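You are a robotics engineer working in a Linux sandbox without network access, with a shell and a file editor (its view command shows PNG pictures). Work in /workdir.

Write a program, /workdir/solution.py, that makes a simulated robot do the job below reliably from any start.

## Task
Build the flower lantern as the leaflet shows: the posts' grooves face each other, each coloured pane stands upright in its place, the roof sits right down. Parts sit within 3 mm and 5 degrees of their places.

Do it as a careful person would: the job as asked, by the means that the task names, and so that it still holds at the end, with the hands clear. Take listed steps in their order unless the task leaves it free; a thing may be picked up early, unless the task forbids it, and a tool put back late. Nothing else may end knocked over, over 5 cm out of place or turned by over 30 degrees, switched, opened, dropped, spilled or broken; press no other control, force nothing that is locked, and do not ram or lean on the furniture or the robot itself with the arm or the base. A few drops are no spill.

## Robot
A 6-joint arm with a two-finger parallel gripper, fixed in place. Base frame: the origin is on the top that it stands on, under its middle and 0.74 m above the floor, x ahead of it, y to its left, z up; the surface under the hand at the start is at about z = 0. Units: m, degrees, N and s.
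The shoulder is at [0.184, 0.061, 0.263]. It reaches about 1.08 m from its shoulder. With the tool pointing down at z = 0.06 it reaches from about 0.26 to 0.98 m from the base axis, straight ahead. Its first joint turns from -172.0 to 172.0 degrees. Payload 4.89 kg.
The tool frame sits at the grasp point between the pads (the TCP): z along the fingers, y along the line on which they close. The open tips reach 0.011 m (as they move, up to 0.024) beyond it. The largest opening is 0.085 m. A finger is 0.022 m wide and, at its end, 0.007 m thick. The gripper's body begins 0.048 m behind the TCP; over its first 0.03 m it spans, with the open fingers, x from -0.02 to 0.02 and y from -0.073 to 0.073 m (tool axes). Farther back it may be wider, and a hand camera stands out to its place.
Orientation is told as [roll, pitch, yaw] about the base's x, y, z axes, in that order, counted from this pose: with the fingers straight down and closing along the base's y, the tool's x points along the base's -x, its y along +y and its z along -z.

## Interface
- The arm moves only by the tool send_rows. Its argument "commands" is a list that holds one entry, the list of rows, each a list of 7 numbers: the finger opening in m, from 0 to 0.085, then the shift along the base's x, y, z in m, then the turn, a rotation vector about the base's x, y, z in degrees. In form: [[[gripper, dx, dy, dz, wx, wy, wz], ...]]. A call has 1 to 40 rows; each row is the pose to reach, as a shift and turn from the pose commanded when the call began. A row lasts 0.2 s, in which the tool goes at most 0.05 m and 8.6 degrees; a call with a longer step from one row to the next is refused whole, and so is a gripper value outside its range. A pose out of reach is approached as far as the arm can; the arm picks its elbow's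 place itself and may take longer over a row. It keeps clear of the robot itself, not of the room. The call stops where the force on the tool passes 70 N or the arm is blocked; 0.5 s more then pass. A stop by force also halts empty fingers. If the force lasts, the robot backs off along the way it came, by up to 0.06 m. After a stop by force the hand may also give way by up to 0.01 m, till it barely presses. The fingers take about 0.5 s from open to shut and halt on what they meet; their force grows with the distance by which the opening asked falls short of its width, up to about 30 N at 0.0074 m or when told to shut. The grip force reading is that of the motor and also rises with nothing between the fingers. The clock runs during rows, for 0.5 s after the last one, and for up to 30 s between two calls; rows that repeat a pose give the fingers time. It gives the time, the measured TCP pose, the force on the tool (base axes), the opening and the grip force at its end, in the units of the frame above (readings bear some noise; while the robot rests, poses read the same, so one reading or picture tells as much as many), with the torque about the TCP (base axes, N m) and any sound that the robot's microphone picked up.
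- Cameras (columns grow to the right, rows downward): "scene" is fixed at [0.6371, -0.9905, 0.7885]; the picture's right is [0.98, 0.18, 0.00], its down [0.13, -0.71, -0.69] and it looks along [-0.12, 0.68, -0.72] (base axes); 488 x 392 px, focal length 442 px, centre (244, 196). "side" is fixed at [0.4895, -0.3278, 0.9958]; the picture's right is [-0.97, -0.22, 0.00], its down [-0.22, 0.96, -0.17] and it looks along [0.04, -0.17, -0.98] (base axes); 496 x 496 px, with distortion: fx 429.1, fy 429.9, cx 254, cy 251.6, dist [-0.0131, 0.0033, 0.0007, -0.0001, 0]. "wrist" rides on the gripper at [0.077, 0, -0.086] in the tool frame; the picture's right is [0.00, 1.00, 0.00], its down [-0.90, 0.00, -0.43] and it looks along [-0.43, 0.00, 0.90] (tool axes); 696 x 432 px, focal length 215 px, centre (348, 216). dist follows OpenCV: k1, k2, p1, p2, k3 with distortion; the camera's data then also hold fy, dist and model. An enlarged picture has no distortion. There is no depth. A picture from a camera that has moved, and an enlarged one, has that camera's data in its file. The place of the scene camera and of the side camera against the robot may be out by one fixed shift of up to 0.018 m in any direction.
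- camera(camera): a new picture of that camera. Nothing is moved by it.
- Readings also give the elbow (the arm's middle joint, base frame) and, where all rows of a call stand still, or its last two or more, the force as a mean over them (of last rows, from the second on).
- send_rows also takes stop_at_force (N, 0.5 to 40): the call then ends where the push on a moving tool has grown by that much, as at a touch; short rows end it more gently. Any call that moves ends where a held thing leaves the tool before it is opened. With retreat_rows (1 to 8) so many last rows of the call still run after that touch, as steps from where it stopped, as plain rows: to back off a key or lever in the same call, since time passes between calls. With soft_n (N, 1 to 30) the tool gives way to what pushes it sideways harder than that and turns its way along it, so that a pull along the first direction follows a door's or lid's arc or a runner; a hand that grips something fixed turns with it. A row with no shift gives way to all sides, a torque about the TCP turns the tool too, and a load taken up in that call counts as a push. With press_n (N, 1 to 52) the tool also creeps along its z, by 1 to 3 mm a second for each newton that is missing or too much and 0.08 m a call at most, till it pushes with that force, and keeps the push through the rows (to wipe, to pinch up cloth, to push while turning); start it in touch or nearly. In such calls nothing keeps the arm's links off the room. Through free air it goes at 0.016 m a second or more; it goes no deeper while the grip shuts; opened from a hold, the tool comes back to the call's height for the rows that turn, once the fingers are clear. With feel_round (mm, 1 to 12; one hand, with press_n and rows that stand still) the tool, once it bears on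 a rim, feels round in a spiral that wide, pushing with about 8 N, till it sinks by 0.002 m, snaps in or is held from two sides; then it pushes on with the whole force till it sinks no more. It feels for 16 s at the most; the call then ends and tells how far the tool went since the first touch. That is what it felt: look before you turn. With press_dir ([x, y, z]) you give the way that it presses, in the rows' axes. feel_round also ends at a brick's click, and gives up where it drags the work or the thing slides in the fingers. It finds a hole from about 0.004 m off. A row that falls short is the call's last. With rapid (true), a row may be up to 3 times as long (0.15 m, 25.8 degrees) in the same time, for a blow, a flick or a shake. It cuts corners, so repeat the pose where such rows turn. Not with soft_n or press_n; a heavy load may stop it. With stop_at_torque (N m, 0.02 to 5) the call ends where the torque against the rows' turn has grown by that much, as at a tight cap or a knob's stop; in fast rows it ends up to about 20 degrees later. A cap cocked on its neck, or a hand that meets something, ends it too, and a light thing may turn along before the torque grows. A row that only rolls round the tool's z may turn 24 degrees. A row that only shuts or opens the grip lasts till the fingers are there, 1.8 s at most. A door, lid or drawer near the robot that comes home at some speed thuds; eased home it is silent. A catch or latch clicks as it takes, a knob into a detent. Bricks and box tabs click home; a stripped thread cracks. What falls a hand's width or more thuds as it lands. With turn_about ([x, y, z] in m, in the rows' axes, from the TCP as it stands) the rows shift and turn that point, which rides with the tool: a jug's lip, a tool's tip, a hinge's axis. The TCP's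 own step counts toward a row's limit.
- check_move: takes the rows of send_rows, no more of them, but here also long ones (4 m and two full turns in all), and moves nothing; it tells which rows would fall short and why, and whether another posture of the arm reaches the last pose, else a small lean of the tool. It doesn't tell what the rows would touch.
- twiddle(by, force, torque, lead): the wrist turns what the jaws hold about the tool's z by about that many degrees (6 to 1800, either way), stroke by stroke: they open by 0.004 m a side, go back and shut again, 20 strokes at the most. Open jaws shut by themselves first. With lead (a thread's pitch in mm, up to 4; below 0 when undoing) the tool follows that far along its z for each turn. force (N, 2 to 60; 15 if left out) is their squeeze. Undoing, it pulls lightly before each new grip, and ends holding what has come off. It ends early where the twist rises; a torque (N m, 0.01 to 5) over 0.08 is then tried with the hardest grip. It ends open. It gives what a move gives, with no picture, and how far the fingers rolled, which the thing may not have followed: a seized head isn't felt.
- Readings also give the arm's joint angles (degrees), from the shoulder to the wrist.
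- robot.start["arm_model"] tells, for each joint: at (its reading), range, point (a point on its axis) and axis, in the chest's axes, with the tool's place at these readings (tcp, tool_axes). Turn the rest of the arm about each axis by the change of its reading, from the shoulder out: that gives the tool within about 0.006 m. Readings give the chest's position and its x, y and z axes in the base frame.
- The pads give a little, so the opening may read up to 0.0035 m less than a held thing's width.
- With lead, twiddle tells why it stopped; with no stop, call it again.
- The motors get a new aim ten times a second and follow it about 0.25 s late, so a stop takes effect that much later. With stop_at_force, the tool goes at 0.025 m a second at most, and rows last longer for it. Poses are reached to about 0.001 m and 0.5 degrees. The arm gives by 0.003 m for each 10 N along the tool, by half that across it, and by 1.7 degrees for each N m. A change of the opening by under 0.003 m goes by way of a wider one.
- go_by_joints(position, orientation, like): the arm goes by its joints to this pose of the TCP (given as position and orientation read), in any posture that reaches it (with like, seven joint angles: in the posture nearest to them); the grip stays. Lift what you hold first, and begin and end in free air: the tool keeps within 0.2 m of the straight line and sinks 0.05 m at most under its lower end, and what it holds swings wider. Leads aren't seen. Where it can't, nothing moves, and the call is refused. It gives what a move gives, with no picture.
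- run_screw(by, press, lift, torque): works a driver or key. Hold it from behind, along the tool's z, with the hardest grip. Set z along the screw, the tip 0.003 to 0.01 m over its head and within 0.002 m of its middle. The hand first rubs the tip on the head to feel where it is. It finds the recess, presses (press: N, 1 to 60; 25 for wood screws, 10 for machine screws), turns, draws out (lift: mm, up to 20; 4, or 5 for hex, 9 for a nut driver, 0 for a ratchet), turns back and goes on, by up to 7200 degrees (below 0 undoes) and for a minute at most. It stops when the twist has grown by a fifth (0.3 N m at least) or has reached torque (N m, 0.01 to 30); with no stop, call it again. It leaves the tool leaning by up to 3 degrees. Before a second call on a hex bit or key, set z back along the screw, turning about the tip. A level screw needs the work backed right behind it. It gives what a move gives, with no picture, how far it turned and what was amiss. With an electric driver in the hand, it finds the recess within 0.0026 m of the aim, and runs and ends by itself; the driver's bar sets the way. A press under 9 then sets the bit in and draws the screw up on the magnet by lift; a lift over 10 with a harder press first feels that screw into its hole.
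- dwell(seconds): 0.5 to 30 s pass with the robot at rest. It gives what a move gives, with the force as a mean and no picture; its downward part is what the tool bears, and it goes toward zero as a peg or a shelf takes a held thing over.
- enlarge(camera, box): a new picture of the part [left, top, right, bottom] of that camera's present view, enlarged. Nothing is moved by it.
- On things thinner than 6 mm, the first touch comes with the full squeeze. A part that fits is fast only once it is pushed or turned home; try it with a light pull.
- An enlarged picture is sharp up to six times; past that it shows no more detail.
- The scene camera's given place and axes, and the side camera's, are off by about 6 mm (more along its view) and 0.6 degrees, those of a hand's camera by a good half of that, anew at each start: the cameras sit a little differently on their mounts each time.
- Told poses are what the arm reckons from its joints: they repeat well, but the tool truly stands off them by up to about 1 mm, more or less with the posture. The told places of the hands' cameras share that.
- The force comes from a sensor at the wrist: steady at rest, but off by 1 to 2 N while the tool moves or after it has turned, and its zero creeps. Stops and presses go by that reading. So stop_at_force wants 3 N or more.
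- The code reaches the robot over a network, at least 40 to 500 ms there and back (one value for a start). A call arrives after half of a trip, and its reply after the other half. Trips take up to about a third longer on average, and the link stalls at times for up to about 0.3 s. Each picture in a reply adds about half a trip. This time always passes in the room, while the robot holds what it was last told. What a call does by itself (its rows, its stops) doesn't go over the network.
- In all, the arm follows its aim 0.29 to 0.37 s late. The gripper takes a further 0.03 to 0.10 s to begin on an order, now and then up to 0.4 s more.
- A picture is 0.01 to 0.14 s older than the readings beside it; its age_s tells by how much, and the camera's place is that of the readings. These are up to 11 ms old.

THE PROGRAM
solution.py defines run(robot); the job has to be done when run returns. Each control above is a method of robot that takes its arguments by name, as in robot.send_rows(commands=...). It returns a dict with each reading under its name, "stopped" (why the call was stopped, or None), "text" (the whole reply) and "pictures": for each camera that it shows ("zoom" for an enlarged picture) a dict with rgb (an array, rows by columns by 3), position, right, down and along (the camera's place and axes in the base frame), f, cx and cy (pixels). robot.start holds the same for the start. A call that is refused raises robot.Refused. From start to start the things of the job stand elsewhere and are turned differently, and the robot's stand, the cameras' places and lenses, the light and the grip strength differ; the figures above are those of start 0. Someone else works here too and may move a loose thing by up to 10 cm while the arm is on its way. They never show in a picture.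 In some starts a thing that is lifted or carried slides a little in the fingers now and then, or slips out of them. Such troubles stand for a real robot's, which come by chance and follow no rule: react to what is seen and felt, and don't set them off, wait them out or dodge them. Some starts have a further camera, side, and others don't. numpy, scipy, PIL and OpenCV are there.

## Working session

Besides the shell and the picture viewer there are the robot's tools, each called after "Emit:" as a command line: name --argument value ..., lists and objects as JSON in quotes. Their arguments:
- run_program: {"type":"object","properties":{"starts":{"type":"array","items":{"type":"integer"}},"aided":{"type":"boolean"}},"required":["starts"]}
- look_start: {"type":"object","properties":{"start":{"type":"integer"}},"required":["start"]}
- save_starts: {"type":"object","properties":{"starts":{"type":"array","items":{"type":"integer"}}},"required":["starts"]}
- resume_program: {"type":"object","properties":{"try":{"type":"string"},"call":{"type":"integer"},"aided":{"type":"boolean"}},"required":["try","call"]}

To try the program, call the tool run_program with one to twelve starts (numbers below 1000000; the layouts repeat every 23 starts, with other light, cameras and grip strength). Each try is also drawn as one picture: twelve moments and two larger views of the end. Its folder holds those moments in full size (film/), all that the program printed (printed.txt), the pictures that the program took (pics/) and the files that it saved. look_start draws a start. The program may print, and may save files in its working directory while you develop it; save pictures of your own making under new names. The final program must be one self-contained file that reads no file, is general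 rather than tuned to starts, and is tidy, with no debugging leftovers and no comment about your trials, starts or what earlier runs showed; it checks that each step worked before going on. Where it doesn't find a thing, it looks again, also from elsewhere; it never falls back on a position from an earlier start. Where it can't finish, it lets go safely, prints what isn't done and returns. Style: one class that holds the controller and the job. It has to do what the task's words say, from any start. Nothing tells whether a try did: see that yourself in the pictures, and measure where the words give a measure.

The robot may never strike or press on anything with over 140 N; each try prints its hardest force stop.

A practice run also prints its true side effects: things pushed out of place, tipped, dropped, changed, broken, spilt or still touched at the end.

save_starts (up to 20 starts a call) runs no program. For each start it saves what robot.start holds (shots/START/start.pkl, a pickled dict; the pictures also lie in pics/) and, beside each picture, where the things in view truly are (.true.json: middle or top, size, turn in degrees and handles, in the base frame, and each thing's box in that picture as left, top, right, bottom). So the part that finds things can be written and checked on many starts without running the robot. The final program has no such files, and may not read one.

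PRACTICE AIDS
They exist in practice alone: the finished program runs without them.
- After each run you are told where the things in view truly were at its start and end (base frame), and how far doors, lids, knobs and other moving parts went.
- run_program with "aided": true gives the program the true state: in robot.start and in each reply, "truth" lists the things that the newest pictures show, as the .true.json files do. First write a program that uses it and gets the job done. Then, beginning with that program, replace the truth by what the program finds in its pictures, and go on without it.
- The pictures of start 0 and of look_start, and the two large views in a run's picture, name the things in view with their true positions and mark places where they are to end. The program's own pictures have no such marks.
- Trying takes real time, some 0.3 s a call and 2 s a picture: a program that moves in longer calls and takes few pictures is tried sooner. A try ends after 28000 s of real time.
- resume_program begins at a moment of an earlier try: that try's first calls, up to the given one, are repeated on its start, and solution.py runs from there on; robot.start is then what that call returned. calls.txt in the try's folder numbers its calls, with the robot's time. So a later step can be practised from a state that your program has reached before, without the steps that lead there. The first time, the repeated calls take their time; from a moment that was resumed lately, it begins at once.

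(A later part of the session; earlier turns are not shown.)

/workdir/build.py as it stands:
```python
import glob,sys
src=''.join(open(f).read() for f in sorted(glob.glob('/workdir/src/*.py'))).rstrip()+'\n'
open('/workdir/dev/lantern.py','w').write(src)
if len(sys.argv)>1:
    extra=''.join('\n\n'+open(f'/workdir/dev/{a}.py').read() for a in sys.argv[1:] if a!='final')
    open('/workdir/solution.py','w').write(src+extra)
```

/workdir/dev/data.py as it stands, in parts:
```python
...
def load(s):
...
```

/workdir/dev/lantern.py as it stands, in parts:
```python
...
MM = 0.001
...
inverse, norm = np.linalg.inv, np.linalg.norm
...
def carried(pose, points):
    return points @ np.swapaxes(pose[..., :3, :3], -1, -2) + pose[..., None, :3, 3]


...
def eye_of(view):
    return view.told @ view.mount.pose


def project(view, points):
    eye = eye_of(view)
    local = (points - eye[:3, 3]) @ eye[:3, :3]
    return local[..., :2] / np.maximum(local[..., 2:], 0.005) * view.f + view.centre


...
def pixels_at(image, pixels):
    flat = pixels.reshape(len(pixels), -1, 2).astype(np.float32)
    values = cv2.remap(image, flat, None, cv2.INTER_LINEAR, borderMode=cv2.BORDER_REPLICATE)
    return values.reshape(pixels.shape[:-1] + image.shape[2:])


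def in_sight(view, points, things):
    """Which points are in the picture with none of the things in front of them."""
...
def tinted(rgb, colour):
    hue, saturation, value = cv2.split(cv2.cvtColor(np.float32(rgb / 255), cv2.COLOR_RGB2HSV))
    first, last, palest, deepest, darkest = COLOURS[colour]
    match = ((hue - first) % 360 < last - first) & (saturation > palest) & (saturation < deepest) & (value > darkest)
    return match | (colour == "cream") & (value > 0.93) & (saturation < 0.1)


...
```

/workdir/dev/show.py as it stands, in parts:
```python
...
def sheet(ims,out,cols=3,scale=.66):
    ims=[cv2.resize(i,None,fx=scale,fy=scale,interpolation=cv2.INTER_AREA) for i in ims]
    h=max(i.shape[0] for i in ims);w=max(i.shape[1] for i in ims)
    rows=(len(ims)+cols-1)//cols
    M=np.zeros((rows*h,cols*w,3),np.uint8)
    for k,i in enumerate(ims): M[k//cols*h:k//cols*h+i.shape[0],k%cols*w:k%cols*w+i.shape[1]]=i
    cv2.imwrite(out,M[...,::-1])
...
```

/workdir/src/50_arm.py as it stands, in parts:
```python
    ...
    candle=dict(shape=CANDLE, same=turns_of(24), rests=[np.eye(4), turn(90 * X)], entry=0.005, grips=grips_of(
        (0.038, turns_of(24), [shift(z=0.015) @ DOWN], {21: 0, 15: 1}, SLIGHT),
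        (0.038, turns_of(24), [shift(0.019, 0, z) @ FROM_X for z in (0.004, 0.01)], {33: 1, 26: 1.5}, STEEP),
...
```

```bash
    def snap(self, points, margin=0.015):
        """A picture from the hand's camera, enlarged to just show the points."""
        eye = self.tool @ pose_of(HAND_CAMERA) @ turn(-25.54 * Y) @ turn(90 * Z) @ self.mount.pose
        local = carried(inverse(eye), points)
        wide = self.robot.start["pictures"]["wrist"]
        size = np.array(np.shape(wide["rgb"])[1::-1])
        pixels = np.concatenate([(local[:, :2] + side) / np.maximum(local[:, 2:], 0.03) for side in (margin, -margin)])
        pixels = np.clip(pixels * wide["f"] + [wide["cx"], wide["cy"]], 0, size)
        half = size / 2 * max((np.ptp(pixels, axis=0) / size).max(), 1 / 6)
        middle = np.clip((pixels.min(0) + pixels.max(0)) / 2, half, size - half)
        reply = self.robot.enlarge(camera="wrist", box=np.rint(np.r_[middle - half, middle + half]).astype(int).tolist())
        return view_of(reply["pictures"]["zoom"], self.mount, [Record(pose=self.tool, shape=hand_shape(self.width))])

    def face(self, middle, lean=(0, 0), distance=0.26, yaw=None):
        """Brings the camera to look at a point, from as many degrees toward the board's x and y as the arm can."""
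        wanted = np.cross(Z, self.board.pose[:3, :2] @ lean)
        outward = unit(np.cross(middle - SHOULDER, Z))
        heading = arm_at(pose_of(middle) @ DOWN).heading
        yaw = stance_of(self.aim)[6] if yaw is None else yaw + stance_of(self.board.pose @ DOWN)[6]
        share, out, swing, back = np.array(list(itertools.product(
            (1, 0.6, 0.3), (0, 8, 16, 24, 32), (0, -30, 30, -60, 60, -90, 90), (0, 0.04, 0.08, 0.14)))).T
        yaws = np.clip((yaw + swing - heading + 180) % 360 - 180, -135, 135) + heading
        tools = tool_at(np.c_[np.tile(middle, (len(out), 1)), np.outer(share, wanted) + np.outer(out, outward), yaws])
        tools = tools @ pose_of(-HAND_CAMERA - np.outer(distance + back, CLEAR_SIGHT))
        cost = 4 * (1 - share) + out / 10 + np.abs(swing) / 50 + back / 0.05
        cost[~arm_at(tools).able | (self.room_at(tools) < 0.03) | (tools[:, 2, 3] < 0.17)] = np.inf
        if np.isinf(cost.min()):
            raise RuntimeError("there is no place to look from")
        self.travel(tools[cost.argmin()])

    def look(self, points, *where):
        self.face((points.min(0) + points.max(0)) / 2, *where)
        return self.snap(points)

    def survey(self, middle, reach, distance, leans):
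        """Pictures of a patch of the table from several sides."""
        corners = middle * [1, 1, 0] + block((-1.4, 1.4), (-1, 1), (0,)) * reach @ self.board.pose[:3, :3].T
        if not self.held:
            self.opening = WIDEST
        return [self.look(corners, lean, distance, 90) for lean in leans]

    @staticmethod
    def corners(*things):
        return np.vstack([carried(thing.pose, thing.shape.points) for thing in things])

    def measure(self, thing, views, spread):
        """Fits a thing to the views; gives how well its edges and colour then match."""
        things = [thing] + [other for other in self.present() if other is not thing]
        support = fit(views, [thing], [freedom([thing], spread)], things)[0]
        return support * min(colour_share(views, thing, things) / 0.6, 1)

    def best_pose(self, thing, poses, views, spread):
        results = []
        for thing.pose in poses:
            results.append((self.measure(thing, views, spread), thing.pose))
        score, thing.pose = max(results, key=lambda result: result[0])
        return score

    def recognise(self, thing, views):
        """Fits a thing that is about where it is thought to be, and tells which way round it is."""
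        score = self.measure(thing, views, doubt(3, 3, 3, 3, 3, 12 if thing.kind == "post" else 3))
        upright = abs(thing.pose[2, 2]) > 0.9
        if thing.kind in ("post", "pane") and upright and thing.pose[2, 2] < 0:
            thing.pose = thing.pose @ turn(180 * X)
        if thing.kind == "post":
            ends = [thing.pose] + [thing.pose @ turn(180 * X)] * (not upright)
            score = self.best_pose(thing, np.concatenate([end @ turns_of(4) for end in ends]), views, doubt(0.5, 0.5, 1, 0.5, 0.5, 3))
        if thing.kind == "pane" and not upright and self.stem_height(thing, views) > 0:
            thing.pose = thing.pose @ turn(180 * X)
        thing.lost = score < 0.4
        return not thing.lost

    def stem_height(self, pane, views):
        """Where the dark leaves of a pane's print lie along it; they belong below the middle."""
        spots = block(np.arange(-30, 31), (0,), np.arange(-48, 49)) * MM
        points, others, heights = carried(pane.pose, spots), [t for t in self.present() if t is not pane], []
        for view in views:
            rgb = pixels_at(view.rgb, project(view, points)[:, None])[:, 0]
            leaf = (rgb.max(1) < 0.55 * np.median(rgb.max(1))) & (rgb[:, 1] > 0.97 * rgb.max(1))
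            heights += list(spots[leaf & in_sight(view, points, others), 2])
        return np.sum(heights)

    def inspect(self, thing):
        points = self.corners(thing)
        return self.recognise(thing, [self.look(points, lean) for lean in ((-22, -10), (22, -10), (0, 20))])

    def guesses(self, thing, views, middle, seed=0):
        """Poses at which the views seem to show the thing, best first."""
        others, found = [other for other in self.present() if other is not thing], []
        for thing.pose in likely_poses(views, thing, others, middle, seed):
            found.append((self.measure(thing, views, doubt(2, 2, 2, 3, 3, 6)), thing.pose))
        return [pose for score, pose in sorted(found, key=lambda guess: -guess[0]) if score > 0.25]

    def find(self, thing):
        """Searches round where the thing was last, then over the board and beside it."""
        thing.lost = True
        places = [thing.pose[:3, 3].copy(), *carried(self.board.pose, np.array(
            [(0, -0.05, 0), (-0.27, -0.1, 0), (0, -0.3, 0), (0.27, -0.1, 0), (-0.3, 0.15, 0), (0, 0.08, 0)]))]
        for seed, middle in enumerate(places):
            views = self.survey(middle, 0.17, 0.42, ((-18, -12), (18, -12), (18, 12), (-18, 12)))
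            for thing.pose in self.guesses(thing, views, middle, seed)[:2]:
                if self.inspect(thing):
                    return
        raise LookupError(f"the {thing.name} is nowhere to be seen")

    # ------------------------------------------------------------ taking stock

    def add(self, name, pose, colour, shape=None, kind=None):
        thing = Record(name=name, pose=pose, colour=colour, kind=kind, lost=False, **KINDS.get(kind, dict(shape=shape)))
        self.things.append(thing)
        return thing

    def locate_board(self):
        """Finds the board in the first pictures, or else by looking round, and confirms it from above."""
        self.board = self.add("board", np.eye(4), "mat", BOARD)
        fittings = self.add("stand, rack and rail", np.eye(4), "wood", FITTINGS)
        room = [self.board, fittings, self.add("table", np.eye(4), None, TABLE), self.add("wall", np.eye(4), None, WALL)]
        leaflet = self.add("leaflet", np.eye(4), "cream", LEAFLET)
        views = [view_of(picture, mount_for(picture)) for picture in self.robot.start["pictures"].values()]
        self.send(route(self.aim, within_reach(shift(z=max(0.4 - self.aim[2, 3], 0)) @ self.aim)))
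        for _ in range(5):
            _, pose = find_board(views)
            for thing in room:
                thing.pose = pose
            leaflet.pose = pose @ LEAFLET_PLACE
            self.face((pose @ shift(0, -0.06, 0))[:3, 3], (0, -5), 0.52, 90)
            picture = self.robot.camera(camera="wrist")["pictures"]["wrist"]
            self.mount = mount_for(picture)
            views = [view_of(picture, self.mount, [Record(pose=self.tool, shape=hand_shape(self.width))])]
            support = fit(views, room[:2], [freedom(self.things, doubt(12, 12, 0.1, 0.1, 0.1, 2)),
                                            freedom([self.mount], doubt(1, 1, 4, 0.4, 0.4, 0.1))], self.things, 200)
            if support.min() > 0.4:
                return views
            scene = self.robot.camera(camera="scene")["pictures"]["scene"]
            views.append(view_of(scene, mount_for(scene)))
        raise LookupError("the work board is nowhere to be seen")

    def calibrate(self, views, *parts):
        """Fits the camera's seat on the hand together with the board and the given parts."""
        room = [thing for thing in self.things if not thing.kind]
        freedoms = [freedom([self.mount], doubt(3, 3, 3, 0.4, 0.4, 0.4))]
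        freedoms += [freedom(group, doubt(3, 3, 0.5, 0.05, 0.05, 0.5)) for group in (room, *([part] for part in parts))]
        fit(views, [*room[:2], *parts], freedoms, self.present())

    def take_stock(self):
        """Finds the board and every part, and calibrates the hand's camera on the way."""
        views = self.locate_board()
        middle = (self.board.pose @ shift(0, -0.06, 0))[:3, 3]
        overview = self.survey(middle, 0.23, 0.5, ((-16, -12), (16, -12), (0, 12)))
        self.calibrate(views + overview)
        posts = [self.add("post", self.board.pose @ socket, "wood", kind="post") for socket in STAND_SOCKETS]
        panes = [self.add(f"{colour} pane", self.board.pose @ slot, colour, kind="pane")
                 for colour, slot in zip(PANE_PLACES, RACK_SLOTS)]
        shares = [[colour_share(overview, Record(**{**vars(pane), "colour": colour}), self.things[:2]) for pane in panes]
                  for colour in PANE_PLACES]
        order = max(itertools.permutations(range(4)), key=lambda slots: sum(map(list.__getitem__, shares, slots)))
        for pane, slot in zip(panes, order):
            pane.pose = self.board.pose @ RACK_SLOTS[slot]
        for kind, colour in (("base", "wood"), ("roof", "wood"), ("candle", "cream")):
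            part = self.add(kind, pose_of(middle), colour, kind=kind)
            guesses = self.guesses(part, overview, middle)
            part.pose, part.lost = (guesses + [pose_of(middle)])[0], not guesses
        self.base, roof, candle = self.things[-3:]
        if self.base.lost:
            self.find(self.base)
        groups = [(panes, ((-20, 0), 0.3, 0), ((-20, -25), 0.3, 45)),
                  ([self.base], ((0, -20), 0.24, 90), ((20, 10), 0.24, 0), ((-20, 10), 0.24, -90)),
                  (posts, ((15, 15), 0.26, -45), ((-15, -15), 0.26, 0))]
        close = [[self.look(self.corners(*parts), *where) for where in places] for parts, *places in groups]
        self.calibrate(overview + sum(close, []), self.base)
        for (parts, *_), pictures in zip(groups, close):
            for part in parts:
                self.recognise(part, pictures)
        self.square_base(self.board.pose)
        for part in self.things:
            if part.lost:
                self.find(part)
        return candle, posts, panes, roof

    def square_base(self, like):
        """Of the base's four equal sides, calls that one the back which is most like the given pose's."""
        self.base.pose = min(self.base.pose @ self.base.same, key=lambda pose: norm(turn_between(like, pose)))

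    # ------------------------------------------------------------ choosing grips

    def effort(self, part, pose, chosen):
        """How awkward the chosen grips are with the part at this pose, and the room that the fingers have."""
        tools, widths = pose @ part.grips.poses[chosen], part.grips.widths[chosen]
        arm, lean = arm_at(tools), np.degrees(np.arccos(np.clip(-tools[:, 2, 2], -1, 1)))
        twist = np.degrees(np.arccos(np.clip((tools[:, :3, 0] * arm.link).sum(1), -1, 1)))
        cost = (lean / 35) ** 2 + lean / 50 + (twist / 150) ** 2 + 30 * np.maximum(arm.span - 0.79, 0)
        room = np.where(arm.able & (lean < 72) & (twist < 150), 0.01, -1.0)
        ground = [thing for thing in self.things if thing.name in ("board", "table")]
        others, itself = self.obstacles(part, *ground), boxes_of([Record(pose=pose, shape=part.shape)])
        for width, (out, up) in itertools.product(set(widths), ((0, 0), (0.02, 0), (0.04, 0), (0.04, 0.035), (0.04, 0.08))):
            live = np.nonzero((room > 0) & (widths == width))[0]
            if len(live):
                hand = hand_shape(width, 0.003)
                moved = pose_of(out * way_out(tools[live]) + up * Z) @ tools[live]
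                spare = np.where(np.arange(len(hand.halves)) < 4, 0, 0.002)
                fits = ((shape_gaps(moved, hand, boxes_of(ground)) > spare).all(1) & (arm_gaps(moved, self.obstacles(part)) > 0.01)
                        & (shape_gaps(moved, hand, itself)[:, 4:] > 0.001).all(1))
                room[live] = np.minimum(room[live], np.where(fits, (shape_gaps(moved, hand, others) - spare).min(1), -1))
        return np.where(room > 0, cost + 3 * (1 - room / 0.01) ** 2, np.inf), room

    def plan(self, part, pose, goals):
        """The easiest grip that takes the part from the pose to one of the goals, or None."""
        first, room = self.effort(part, pose, np.arange(len(part.grips.costs)))
        first, best = first + part.grips.costs, None
        for goal in goals:
            for same in part.same:
                target = goal.anchor.pose @ goal.place @ same
                extra = goal.cost + norm(turn_between(pose, target)) / 300
                chosen = np.nonzero(first + extra < (best.cost if best else np.inf))[0]
                if len(chosen):
                    second, room_there = self.effort(part, target, chosen)
                    k = np.argmin(first[chosen] + second)
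                    index, cost = chosen[k], first[chosen[k]] + second[k] + extra
                    if cost < (best.cost if best else np.inf):
                        best = Record(**{**vars(goal), "place": goal.place @ same, "cost": cost}, rooms=(room[index], room_there[k]),
                                      grip=part.grips.poses[index], width=part.grips.widths[index])
        return best

    # ------------------------------------------------------------ handling parts

    def still_there(self, part, views):
        views.append(self.snap(self.corners(part)))
        pose = part.pose
        if self.measure(part, views[-1:], doubt(1.5, 1.5, 1.5, 1, 1, 1)) < 0.35:
            part.pose, part.lost = pose, True
            raise RuntimeError("it is no longer where it was")
        part.pose = pose
        self.measure(part, views, doubt(1, 1, 1, 1, 1, 1))

    def pick(self, part, plan):
        def tool(out):
            return pose_of(out * way_out(part.pose @ plan.grip)) @ part.pose @ plan.grip

        self.opening = min(plan.width + 0.006 + 1.6 * plan.rooms[0], WIDEST)
        views = []
        self.travel(within_reach(shift(z=0.06) @ tool(0.045)))
        self.still_there(part, views)
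        if not self.send(route(self.aim, within_reach(tool(0.045)), 0.015)):
            raise RuntimeError("the hand met something")
        self.still_there(part, views)
        if not self.feel(tool(0)) and norm((self.tool - tool(0))[:3, 3]) > 0.003:
            raise RuntimeError("the hand met something")
        self.settle(tool(0))
        self.set_fingers(0)
        if not -0.004 < self.width - plan.width < 0.003 or self.width < 0.001:
            raise RuntimeError("the fingers missed it")
        self.held, self.grip = part, plan.grip
        if not self.feel(within_reach(shift(z=0.025) @ self.aim), 15):
            raise RuntimeError("it is caught on something")

    def check_hold(self, plan, tipped):
        """Measures how the held part sits in the fingers and where its place is, in the same pictures."""
        part = self.held
        group = [self.base, *self.fitted] if plan.anchor is self.base else self.things[:2]
        views = [self.snap(self.corners(part), 0.01)]
        target = Record(pose=plan.anchor.pose @ plan.place, shape=part.shape)
        views.append(self.snap(self.corners(*group) if plan.anchor is self.base else self.corners(target), 0.02))
        closing = unit(self.tool[:3, 1] * [1, 1, 0])
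        pivot = pose_of(self.tool[:3, 3], np.c_[np.cross(closing, Z), closing, Z])
        spread = doubt(0.8 + 3 * tipped, 0.5, 4, 0.3, 0.6 + 2 * tipped, 1.5 if part.kind == "roof" else 0.4)
        support = fit(views, [part, *group], [freedom([part], spread, pivot), freedom(group, doubt(1.5, 1.5, 0.4, 0.05, 0.05, 0.7))], self.present())
        self.grip = inverse(part.pose) @ self.tool
        return support

    def put(self, part, plan, tipped):
        def tool(height):
            return shift(z=height) @ plan.anchor.pose @ plan.place @ self.grip

        def height():
            return (self.tool - tool(0))[2, 3]

        self.travel(within_reach(tool(plan.entry + 0.025)))
        self.check_hold(plan, tipped)
        for aside in np.array([(0, 0), (0, 0), (1, 1), (-1, -1), (1, -1), (-1, 1)]) * 1.2 * MM:
            self.feel(tool(plan.entry + 0.005))
            self.check_hold(plan, 0)
            self.settle(shift(*aside) @ tool(plan.entry + 0.004))
            self.feel(shift(z=-height() - 0.003) @ self.aim, 5)
            if abs(height()) > 0.002:
                self.check_hold(plan, 0)
            if 0.002 < height() < plan.entry - 0.004:
                self.feel(shift(z=-height() - 0.003) @ self.aim, 14)
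            if height() < 0.002:
                break
            self.feel(shift(z=plan.entry + 0.005 - height()) @ self.aim, 25)
        else:
            raise RuntimeError("it does not go into its place")
        self.let_go(plan.width + 0.006 + 1.2 * plan.rooms[1])

    def let_go(self, opening):
        self.held = None
        self.set_fingers(opening)
        self.feel(within_reach(pose_of(0.04 * way_out(self.aim)) @ self.aim), 15)

    def sits_right(self, part, place):
        """Looks whether a part is in its place on the base."""
        group = [self.base, *self.fitted]
        points = self.corners(part, self.base)
        views = [self.look(points, lean) for lean in ((-15, -15), (15, 5))]
        support = fit(views, [part, *group], [freedom([part], doubt(1.5, 1.5, 2, 2, 2, 2)),
                                              freedom(group, doubt(1.5, 1.5, 0.4, 0.05, 0.05, 0.7))], self.present())
        part.lost = support[0] < 0.35
        errors = inverse(self.base.pose @ place @ part.same) @ part.pose
        twist = norm(turn_between(np.eye(4), errors)[:, :2 if part.kind == "candle" else 3], axis=1).min()
        return not part.lost and norm(errors[0, :3, 3]) < 0.0022 and twist < 3.5

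    def install(self, part, place):
        goal = Record(anchor=self.base, place=place, entry=part.entry, cost=0)
        for attempt in range(10):
            try:
                if part.lost or (attempt or part.kind in ("candle", "roof")) and not self.inspect(part):
                    self.find(part)
                plan = self.plan(part, part.pose, [goal])
                if not plan:
                    raise LookupError(f"there is no way to take hold of the {part.name}")
                tipped = min(norm(part.pose[2, :3] - (plan.anchor.pose @ plan.place)[2, :3]), 1)
                self.pick(part, plan)
                self.put(part, plan, tipped)
                if plan.anchor is self.base and self.sits_right(part, place):
                    self.fitted.append(part)
                    return
            except RuntimeError as trouble:
                print(f"{part.name}: {trouble}")
                if self.held:
                    raise LookupError(f"the {part.name} could not be placed")
                self.let_go(self.width + 0.02)
        raise LookupError(f"the {part.name} could not be fitted")

    def build(self):
        try:
            candle, posts, panes, roof = self.take_stock()
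            self.install(candle, CANDLE_PLACE)
            for place in POST_PLACES:
                posts.sort(key=lambda post: norm(turn_between(post.pose, self.base.pose @ place)))
                self.install(posts.pop(0), place)
            for pane in panes:
                self.install(pane, PANE_PLACES[pane.colour])
            self.install(roof, ROOF_PLACE)
            print("The lantern is built.")
        except (LookupError, RuntimeError) as trouble:
            print(f"Not done: {trouble}")


def run(robot):
    LanternBuilder(robot).build()
E
cat > dev/harness.py <<'E'
# ---- practice harness (never part of the final program)
import sys, os, pickle, traceback, time, functools
np.set_printoptions(precision=2,suppress=True,linewidth=200)
def pstr(T): return '%s %s'%((T[:3,3]*1e3).round(1),Rotation.from_matrix(T[:3,:3]).as_euler('xyz',degrees=True).round(1))
class Spy:
    def __init__(s,r): s.r=r; s.start=r.start; s.Refused=r.Refused; s.n=0; s.f=open('calls.pkl','wb'); s.dump('start',{},r.start)
    def dump(s,name,kw,rep):
        rep=dict(rep); rep['pictures']={k:dict(v,rgb=cv2.imencode('.png',np.asarray(v['rgb']))[1]) for k,v in rep.get('pictures',{}).items()}
        pickle.dump((name,kw,rep),s.f); s.f.flush()
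    def __getattr__(s,name):
        def call(**kw):
            rep=getattr(s.r,name)(**kw); s.n+=1; s.dump(name,kw,rep)
            if rep.get('stopped') or 'out of reach' in rep['text'] or 'heard' in rep['text']:
                print('   #%d'%s.n,str(rep.get('stopped'))[:60],[l[:80] for l in rep['text'].split('\n') if 'reach' in l or 'heard' in l],rep.get('position'),rep.get('time'))
            return rep
        return call
def traced():
    B=LanternBuilder
    def rel(s,T): return pstr(inverse(s.board.pose)@T)
    def wrap(name,say):
        f=getattr(B,name,None)
        if f is None: return
        @functools.wraps(f)
        def g(s,*a,**k):
            t=time.process_time(); r=f(s,*a,**k)
            print('#%d %s'%(s.robot.n,name),say(s,r,*a),'(%.0fs)'%(time.process_time()-t) if time.process_time()-t>3 else '',flush=True); return r
        setattr(B,name,g)
    wrap('locate_board',lambda s,r:pstr(s.board.pose))
    wrap('calibrate',lambda s,r,*a:'mount '+pstr(s.mount.pose)+' board '+pstr(s.board.pose)+str(LAST[0]))
    wrap('guesses',lambda s,r,t,*a:t.name+' %d '%len(r)+' | '.join(rel(s,p) for p in r[:2]))
    wrap('recognise',lambda s,r,t,*a:'%s %s %s %s'%(t.name,r,rel(s,t.pose),np.array(SC[-9 if t.kind=='post' and abs(t.pose[2,2])<.9 else -5 if t.kind=='post' else -1:])))
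    wrap('still_there',lambda s,r,t,*a:'%s %s %s'%(t.name,rel(s,t.pose),np.array(SC[-2:])))
    wrap('plan',lambda s,r,t,p,*a:'%s cost %.1f w %.3f rooms %s pick %s to %s %s lean %.0f'%(t.name,r.cost,r.width,np.array(r.rooms)*1e3,stance_of(p@r.grip)[[3,4,6]].round(),r.anchor.name,pstr(r.place),norm(stance_of(r.anchor.pose@r.place@r.grip)[3:6])) if r else None)
    wrap('pick',lambda s,r,t,p:'%s w %.4f grip %s'%(t.name,s.width,pstr(inverse(s.grip@DOWN))))
    wrap('check_hold',lambda s,r,p,*a:'%s grip %s off %s'%(LAST[0][:2],pstr(inverse(s.grip@DOWN)),pstr(inverse(p.anchor.pose@p.place)@s.held.pose)))
    wrap('put',lambda s,r,t,p,*a:'%s off %s'%(t.name,pstr(inverse(p.anchor.pose@p.place)@t.pose)))
    wrap('sits_right',lambda s,r,t,p:'%s %s %s off %s base %s'%(t.name,r,LAST[0][:2],pstr(inverse(s.base.pose@p)@t.pose),rel(s,s.base.pose)))
    wrap('stem_height',lambda s,r,*a:r)
    wrap('nudge',lambda s,r,t,*a:'%s %s %s'%(t.name,r,rel(s,t.pose)))
    LAST=[None];SC=[]
    f0=fit
    def fit2(*a,**k): LAST[0]=f0(*a,**k); return LAST[0]
    globals()['fit']=fit2
    m0=B.measure
    def m2(*a,**k): SC.append(m0(*a,**k)); return SC[-1]
    B.measure=m2
SETUP=[]
def run(robot):
    out=sys.stdout; sys.stdout=open('log.txt','w'); traced()
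    try:
        job=LanternBuilder(Spy(robot))
        for f in SETUP: f(job)
        job.build()
    except Exception: traceback.print_exc(file=sys.stdout)
    print('cpu %.0f'%time.process_time())
    sys.stdout.close(); sys.stdout=out
    print(''.join(l for l in open('log.txt') if l[0] not in '# ')[-300:])
E
cat > dev/replay.py <<'E'
"""replay.py RUN_DIR [extra]: runs the current source against the recorded replies (pictures come as recorded)."""
import sys,os,pickle,cv2,numpy as np
def calls(d):
    f=open(d+'/calls.pkl','rb');out=[]
    while True:
        try: n,k,r=pickle.load(f)
        except Exception: return out
        for v in r['pictures'].values(): v['rgb']=cv2.imdecode(v['rgb'],1)
        out.append((n,k,r))
class End(BaseException): pass
class Fake:
    class Refused(Exception): pass
    def __init__(s,d,stop=10**9): s.c=calls(d); s.start=s.c[0][2]; s.n=0; s.stop=stop
    def __getattr__(s,name):
        def call(**kw):
            s.n+=1
            if s.n>=len(s.c) or s.n>s.stop or s.c[s.n][0]!=name: raise End('diverged/ended at %d'%s.n)
            return s.c[s.n][2]
        return call
def replay(d,stop=10**9,extra=(),quiet=False):
    G={}
    exec(compile(open('/workdir/dev/lantern.py').read(),'/workdir/dev/lantern.py','exec'),G)
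    for e in ('harness',*extra): exec(open(f'/workdir/dev/{e}.py').read(),G)
    if not quiet: G['traced']()
    job=G['LanternBuilder'](Fake(d,stop))
    for f in G['SETUP']: f(job)
    try: job.build()
    except End as e: print(e)
    return job,G
if __name__=='__main__': replay(sys.argv[1],extra=sys.argv[2:])
E
python build.py harness; cat > /tmp/t6.py <<'E'
import sys,time;sys.path.insert(0,'dev')
from data import *
for s in (101,102,105,106):
    w=load(s)
    class R: start=dict(position=[.4,-.4,.3],orientation=[0,0,0],gripper_width=.085)
    j=LanternBuilder(R);B=w.board.pose
    j.board=j.add('board',B,'mat',BOARD);j.add('f',B,'wood',FITTINGS);j.add('table',B,None,TABLE);j.add('wall',B,None,WALL);j.add('leaflet',B@LEAFLET_PLACE,'cream',LEAFLET)
    j.base=j.add('base',w.base.pose,'wood',kind='base')
    P=[j.add('post',p.pose,'wood',kind='post') for p in w.posts];Q=[j.add('pane',p.pose,p.name,kind='pane') for p in w.panes]
    c=j.add('candle',w.candle.pose,'cream',kind='candle');r=j.add('roof',w.roof.pose,'wood',kind='roof')
    for part,place in [(c,CANDLE_PLACE),(P[0],POST_PLACES[0]),(Q[3],PANE_PLACES['green']),(Q[0],PANE_PLACES['yellow']),(r,ROOF_PLACE)]:
        t=time.time();p=j.plan(part,part.pose,[Record(anchor=j.base,place=place,entry=0,cost=0)])
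        print(s,part.name,p and (round(p.cost,2),np.array(p.rooms),stance_of(part.pose@p.grip),stance_of(j.base.pose@p.place@p.grip)[3:]),round(time.time()-t,1))
V=w.views('overview','fingers','panes')
t=time.time();print([pstr(inverse(B)@p) for p in j.guesses(c,V,B[:3,3])],time.time()-t)
t=time.time();print([pstr(inverse(B)@p) for p in j.guesses(j.base,V[:2],B[:3,3])],time.time()-t)
E
python /tmp/t6.py
```

```text
101 candle (np.float64(1.01), array([0.0098, 0.01  ]), array([  0.63  ,  -0.486 ,   0.0469,  -0.    ,  -0.    ,   0.    , -60.    ]), array([  0.041 ,  -0.066 ,   0.    , -59.9998])) 0.4
101 post (np.float64(0.06), array([0.01, 0.01]), array([  0.3001,  -0.3568,   0.1356,   0.041 ,  -0.066 ,   0.    , -44.9998]), array([  0.041 ,  -0.066 ,   0.    , -44.9998])) 0.0
101 pane (np.float64(0.01), array([0.01, 0.01]), array([  0.7208,  -0.5583,   0.1119,   0.041 ,  -0.066 ,   0.    , -44.9998]), array([  0.041 ,  -0.066 ,   0.    , -44.9998])) 0.0
101 pane (np.float64(0.56), array([0.01, 0.01]), array([  0.6042,  -0.6749,   0.1117,   0.041 ,  -0.066 ,   0.    , -44.9998]), array([   0.041 ,   -0.066 ,    0.    , -134.9998])) 0.0
101 roof (np.float64(0.07), array([0.01, 0.01]), array([  0.43  ,  -0.263 ,   0.0712,  -0.    ,  -0.    ,   0.    , -33.    ]), array([  0.041 ,  -0.066 ,   0.    , -44.9998])) 0.0
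102 candle (np.float64(1.34), array([0.01, 0.01]), array([   0.613 ,   -0.459 ,    0.0469,   -0.    ,    0.    ,    0.    , -120.    ]), array([   0.0644,   -0.0529,    0.    , -104.999 ])) 0.4
102 post (np.float64(0.07), array([0.01, 0.01]), array([  0.3005,  -0.4279,   0.1356,   0.0644,  -0.0529,   0.    , -44.999 ]), array([  0.0644,  -0.0529,   0.    , -44.999 ])) 0.0
102 pane (np.float64(0.2), array([0.01, 0.01]), array([  0.7208,  -0.6289,   0.1124,  -2.764 ,  -2.8813,   0.    , -45.0019]), array([ -2.764 ,  -2.8813,   0.    , -45.0019])) 0.0
102 pane (np.float64(0.98), array([0.01, 0.01]), array([  0.6037,  -0.7452,   0.1127,  -5.5927,  -5.7095,   0.    , -45.0048]), array([  -5.5926,    5.6038,    0.    , -134.9984])) 0.0
102 roof (np.float64(0.02), array([0.01, 0.01]), array([  0.482 ,  -0.381 ,   0.0712,  -0.    ,  -0.    ,   0.    , -45.    ]), array([  0.0644,  -0.0529,   0.    , -44.999 ])) 0.0
105 candle (np.float64(1.57), array([0.01, 0.01]), array([ 0.6199, -0.5783,  0.0376,  1.0353, -3.8637,  0.    , 15.    ]), array([ -1.0073,  -3.8952,   0.    , -15.0017])) 0.3
105 post (np.float64(0.01), array([0.01, 0.01]), array([  0.3709,  -0.2165,   0.1355,   0.0281,  -0.0316,   0.    , -45.0005]), array([  0.0281,  -0.0316,   0.    , -45.0005])) 0.0
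105 pane (np.float64(0.0), array([0.01, 0.01]), array([  0.7917,  -0.418 ,   0.1116,   0.0281,  -0.0316,   0.    , -45.0005]), array([  0.0281,  -0.0316,   0.    , -45.0005])) 0.0
105 pane (np.float64(0.64), array([0.01, 0.01]), array([  0.675 ,  -0.5347,   0.1115,   0.0281,  -0.0316,   0.    , -45.0005]), array([   0.0281,   -0.0316,    0.    , -135.0005])) 0.1
105 roof (np.float64(0.01), array([0.01, 0.01]), array([  0.552 ,  -0.169 ,   0.0712,  -0.    ,  -0.    ,   0.    , -45.    ]), array([  0.0281,  -0.0316,   0.    , -45.0005])) 0.0
106 candle (np.float64(2.9), array([0.0034, 0.01  ]), array([   0.3732,   -0.3518,    0.0476,    2.8284,   -2.8284,    0.    , -135.    ]), array([  4.0481,  -0.0294,   0.    , -90.    ])) 0.2
106 post (np.float64(0.02), array([0.01, 0.01]), array([  0.3697,  -0.287 ,   0.1356,   0.0481,  -0.0294,   0.    , -45.001 ]), array([  0.0481,  -0.0294,   0.    , -45.001 ])) 0.0
106 pane (np.float64(0.0), array([0.01, 0.01]), array([  0.7904,  -0.4885,   0.1116,   0.0481,  -0.0294,   0.    , -45.001 ]), array([  0.0481,  -0.0294,   0.    , -45.001 ])) 0.0
106 pane (np.float64(0.61), array([0.01, 0.01]), array([  0.6738,  -0.6052,   0.1114,   0.0481,  -0.0294,   0.    , -45.001 ]), array([   0.0481,   -0.0294,    0.    , -135.001 ])) 0.0
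106 roof (np.float64(0.0), array([0.01, 0.01]), array([  0.552 ,  -0.24  ,   0.0712,  -0.    ,  -0.    ,   0.    , -45.    ]), array([  0.0481,  -0.0294,   0.    , -45.001 ])) 0.0
['[-191.2 -133.9   23.5] [10.04 12.33 57.69]', '[-192.7 -135.3   27.5] [   5.26  -24.18 -176.95]', '[-191.  -135.8   20.9] [-13.89   9.82   5.29]', '[-191.6 -134.7   30.8] [   2.43  -23.56 -175.55]'] 1.5705740451812744
['[ -0.  -55.1  42.4] [ 0.98 -0.95  0.13]', '[ -0.  -55.   42.1] [  -0.53    1.19 -179.9 ]'] 0.5629856586456299
```

```bash
cd /workdir && sed -i 's/{21: 0, 15: 1}/{21: 0, 15: 2}/' src/50_arm.py && python build.py harness && cat > /tmp/t7.py <<'E'
import sys,time;sys.path.insert(0,'dev')
from data import *
w=load(101)
V=w.views('panes','candleheld','candleover','postheld','paneheld','fingers','postin','candle','overview')
rows=[]
for side in (1,-1):
    row=[]
    for p in w.panes:
        xs,zs=np.meshgrid(np.arange(-39,39,.4)*-side,np.arange(54.5,-54.5,-.4))
        P=carried(p.pose,np.stack([xs,0*xs+1.5*side,zs],-1).reshape(-1,3)*MM)
        def q(v):
            e=(inverse(p.pose)@eye_of(v))[:3,3]
            return side*e[1]/norm(e)**2*v.f*(in_sight(v,P[::50],[t for t in w.panes if t is not p]).mean()>.7)*(tinted(pixels_at(v.rgb,project(v,P[::50])[:,None]),p.name).mean()>.35)
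        v=max(V,key=q)
        row.append(pixels_at(v.raw,project(v,P).reshape(*xs.shape,2)))
    rows+=row
sheet(rows,'/tmp/a.png',4,1)
E
python /tmp/t7.py
```

```text
(no output)
```

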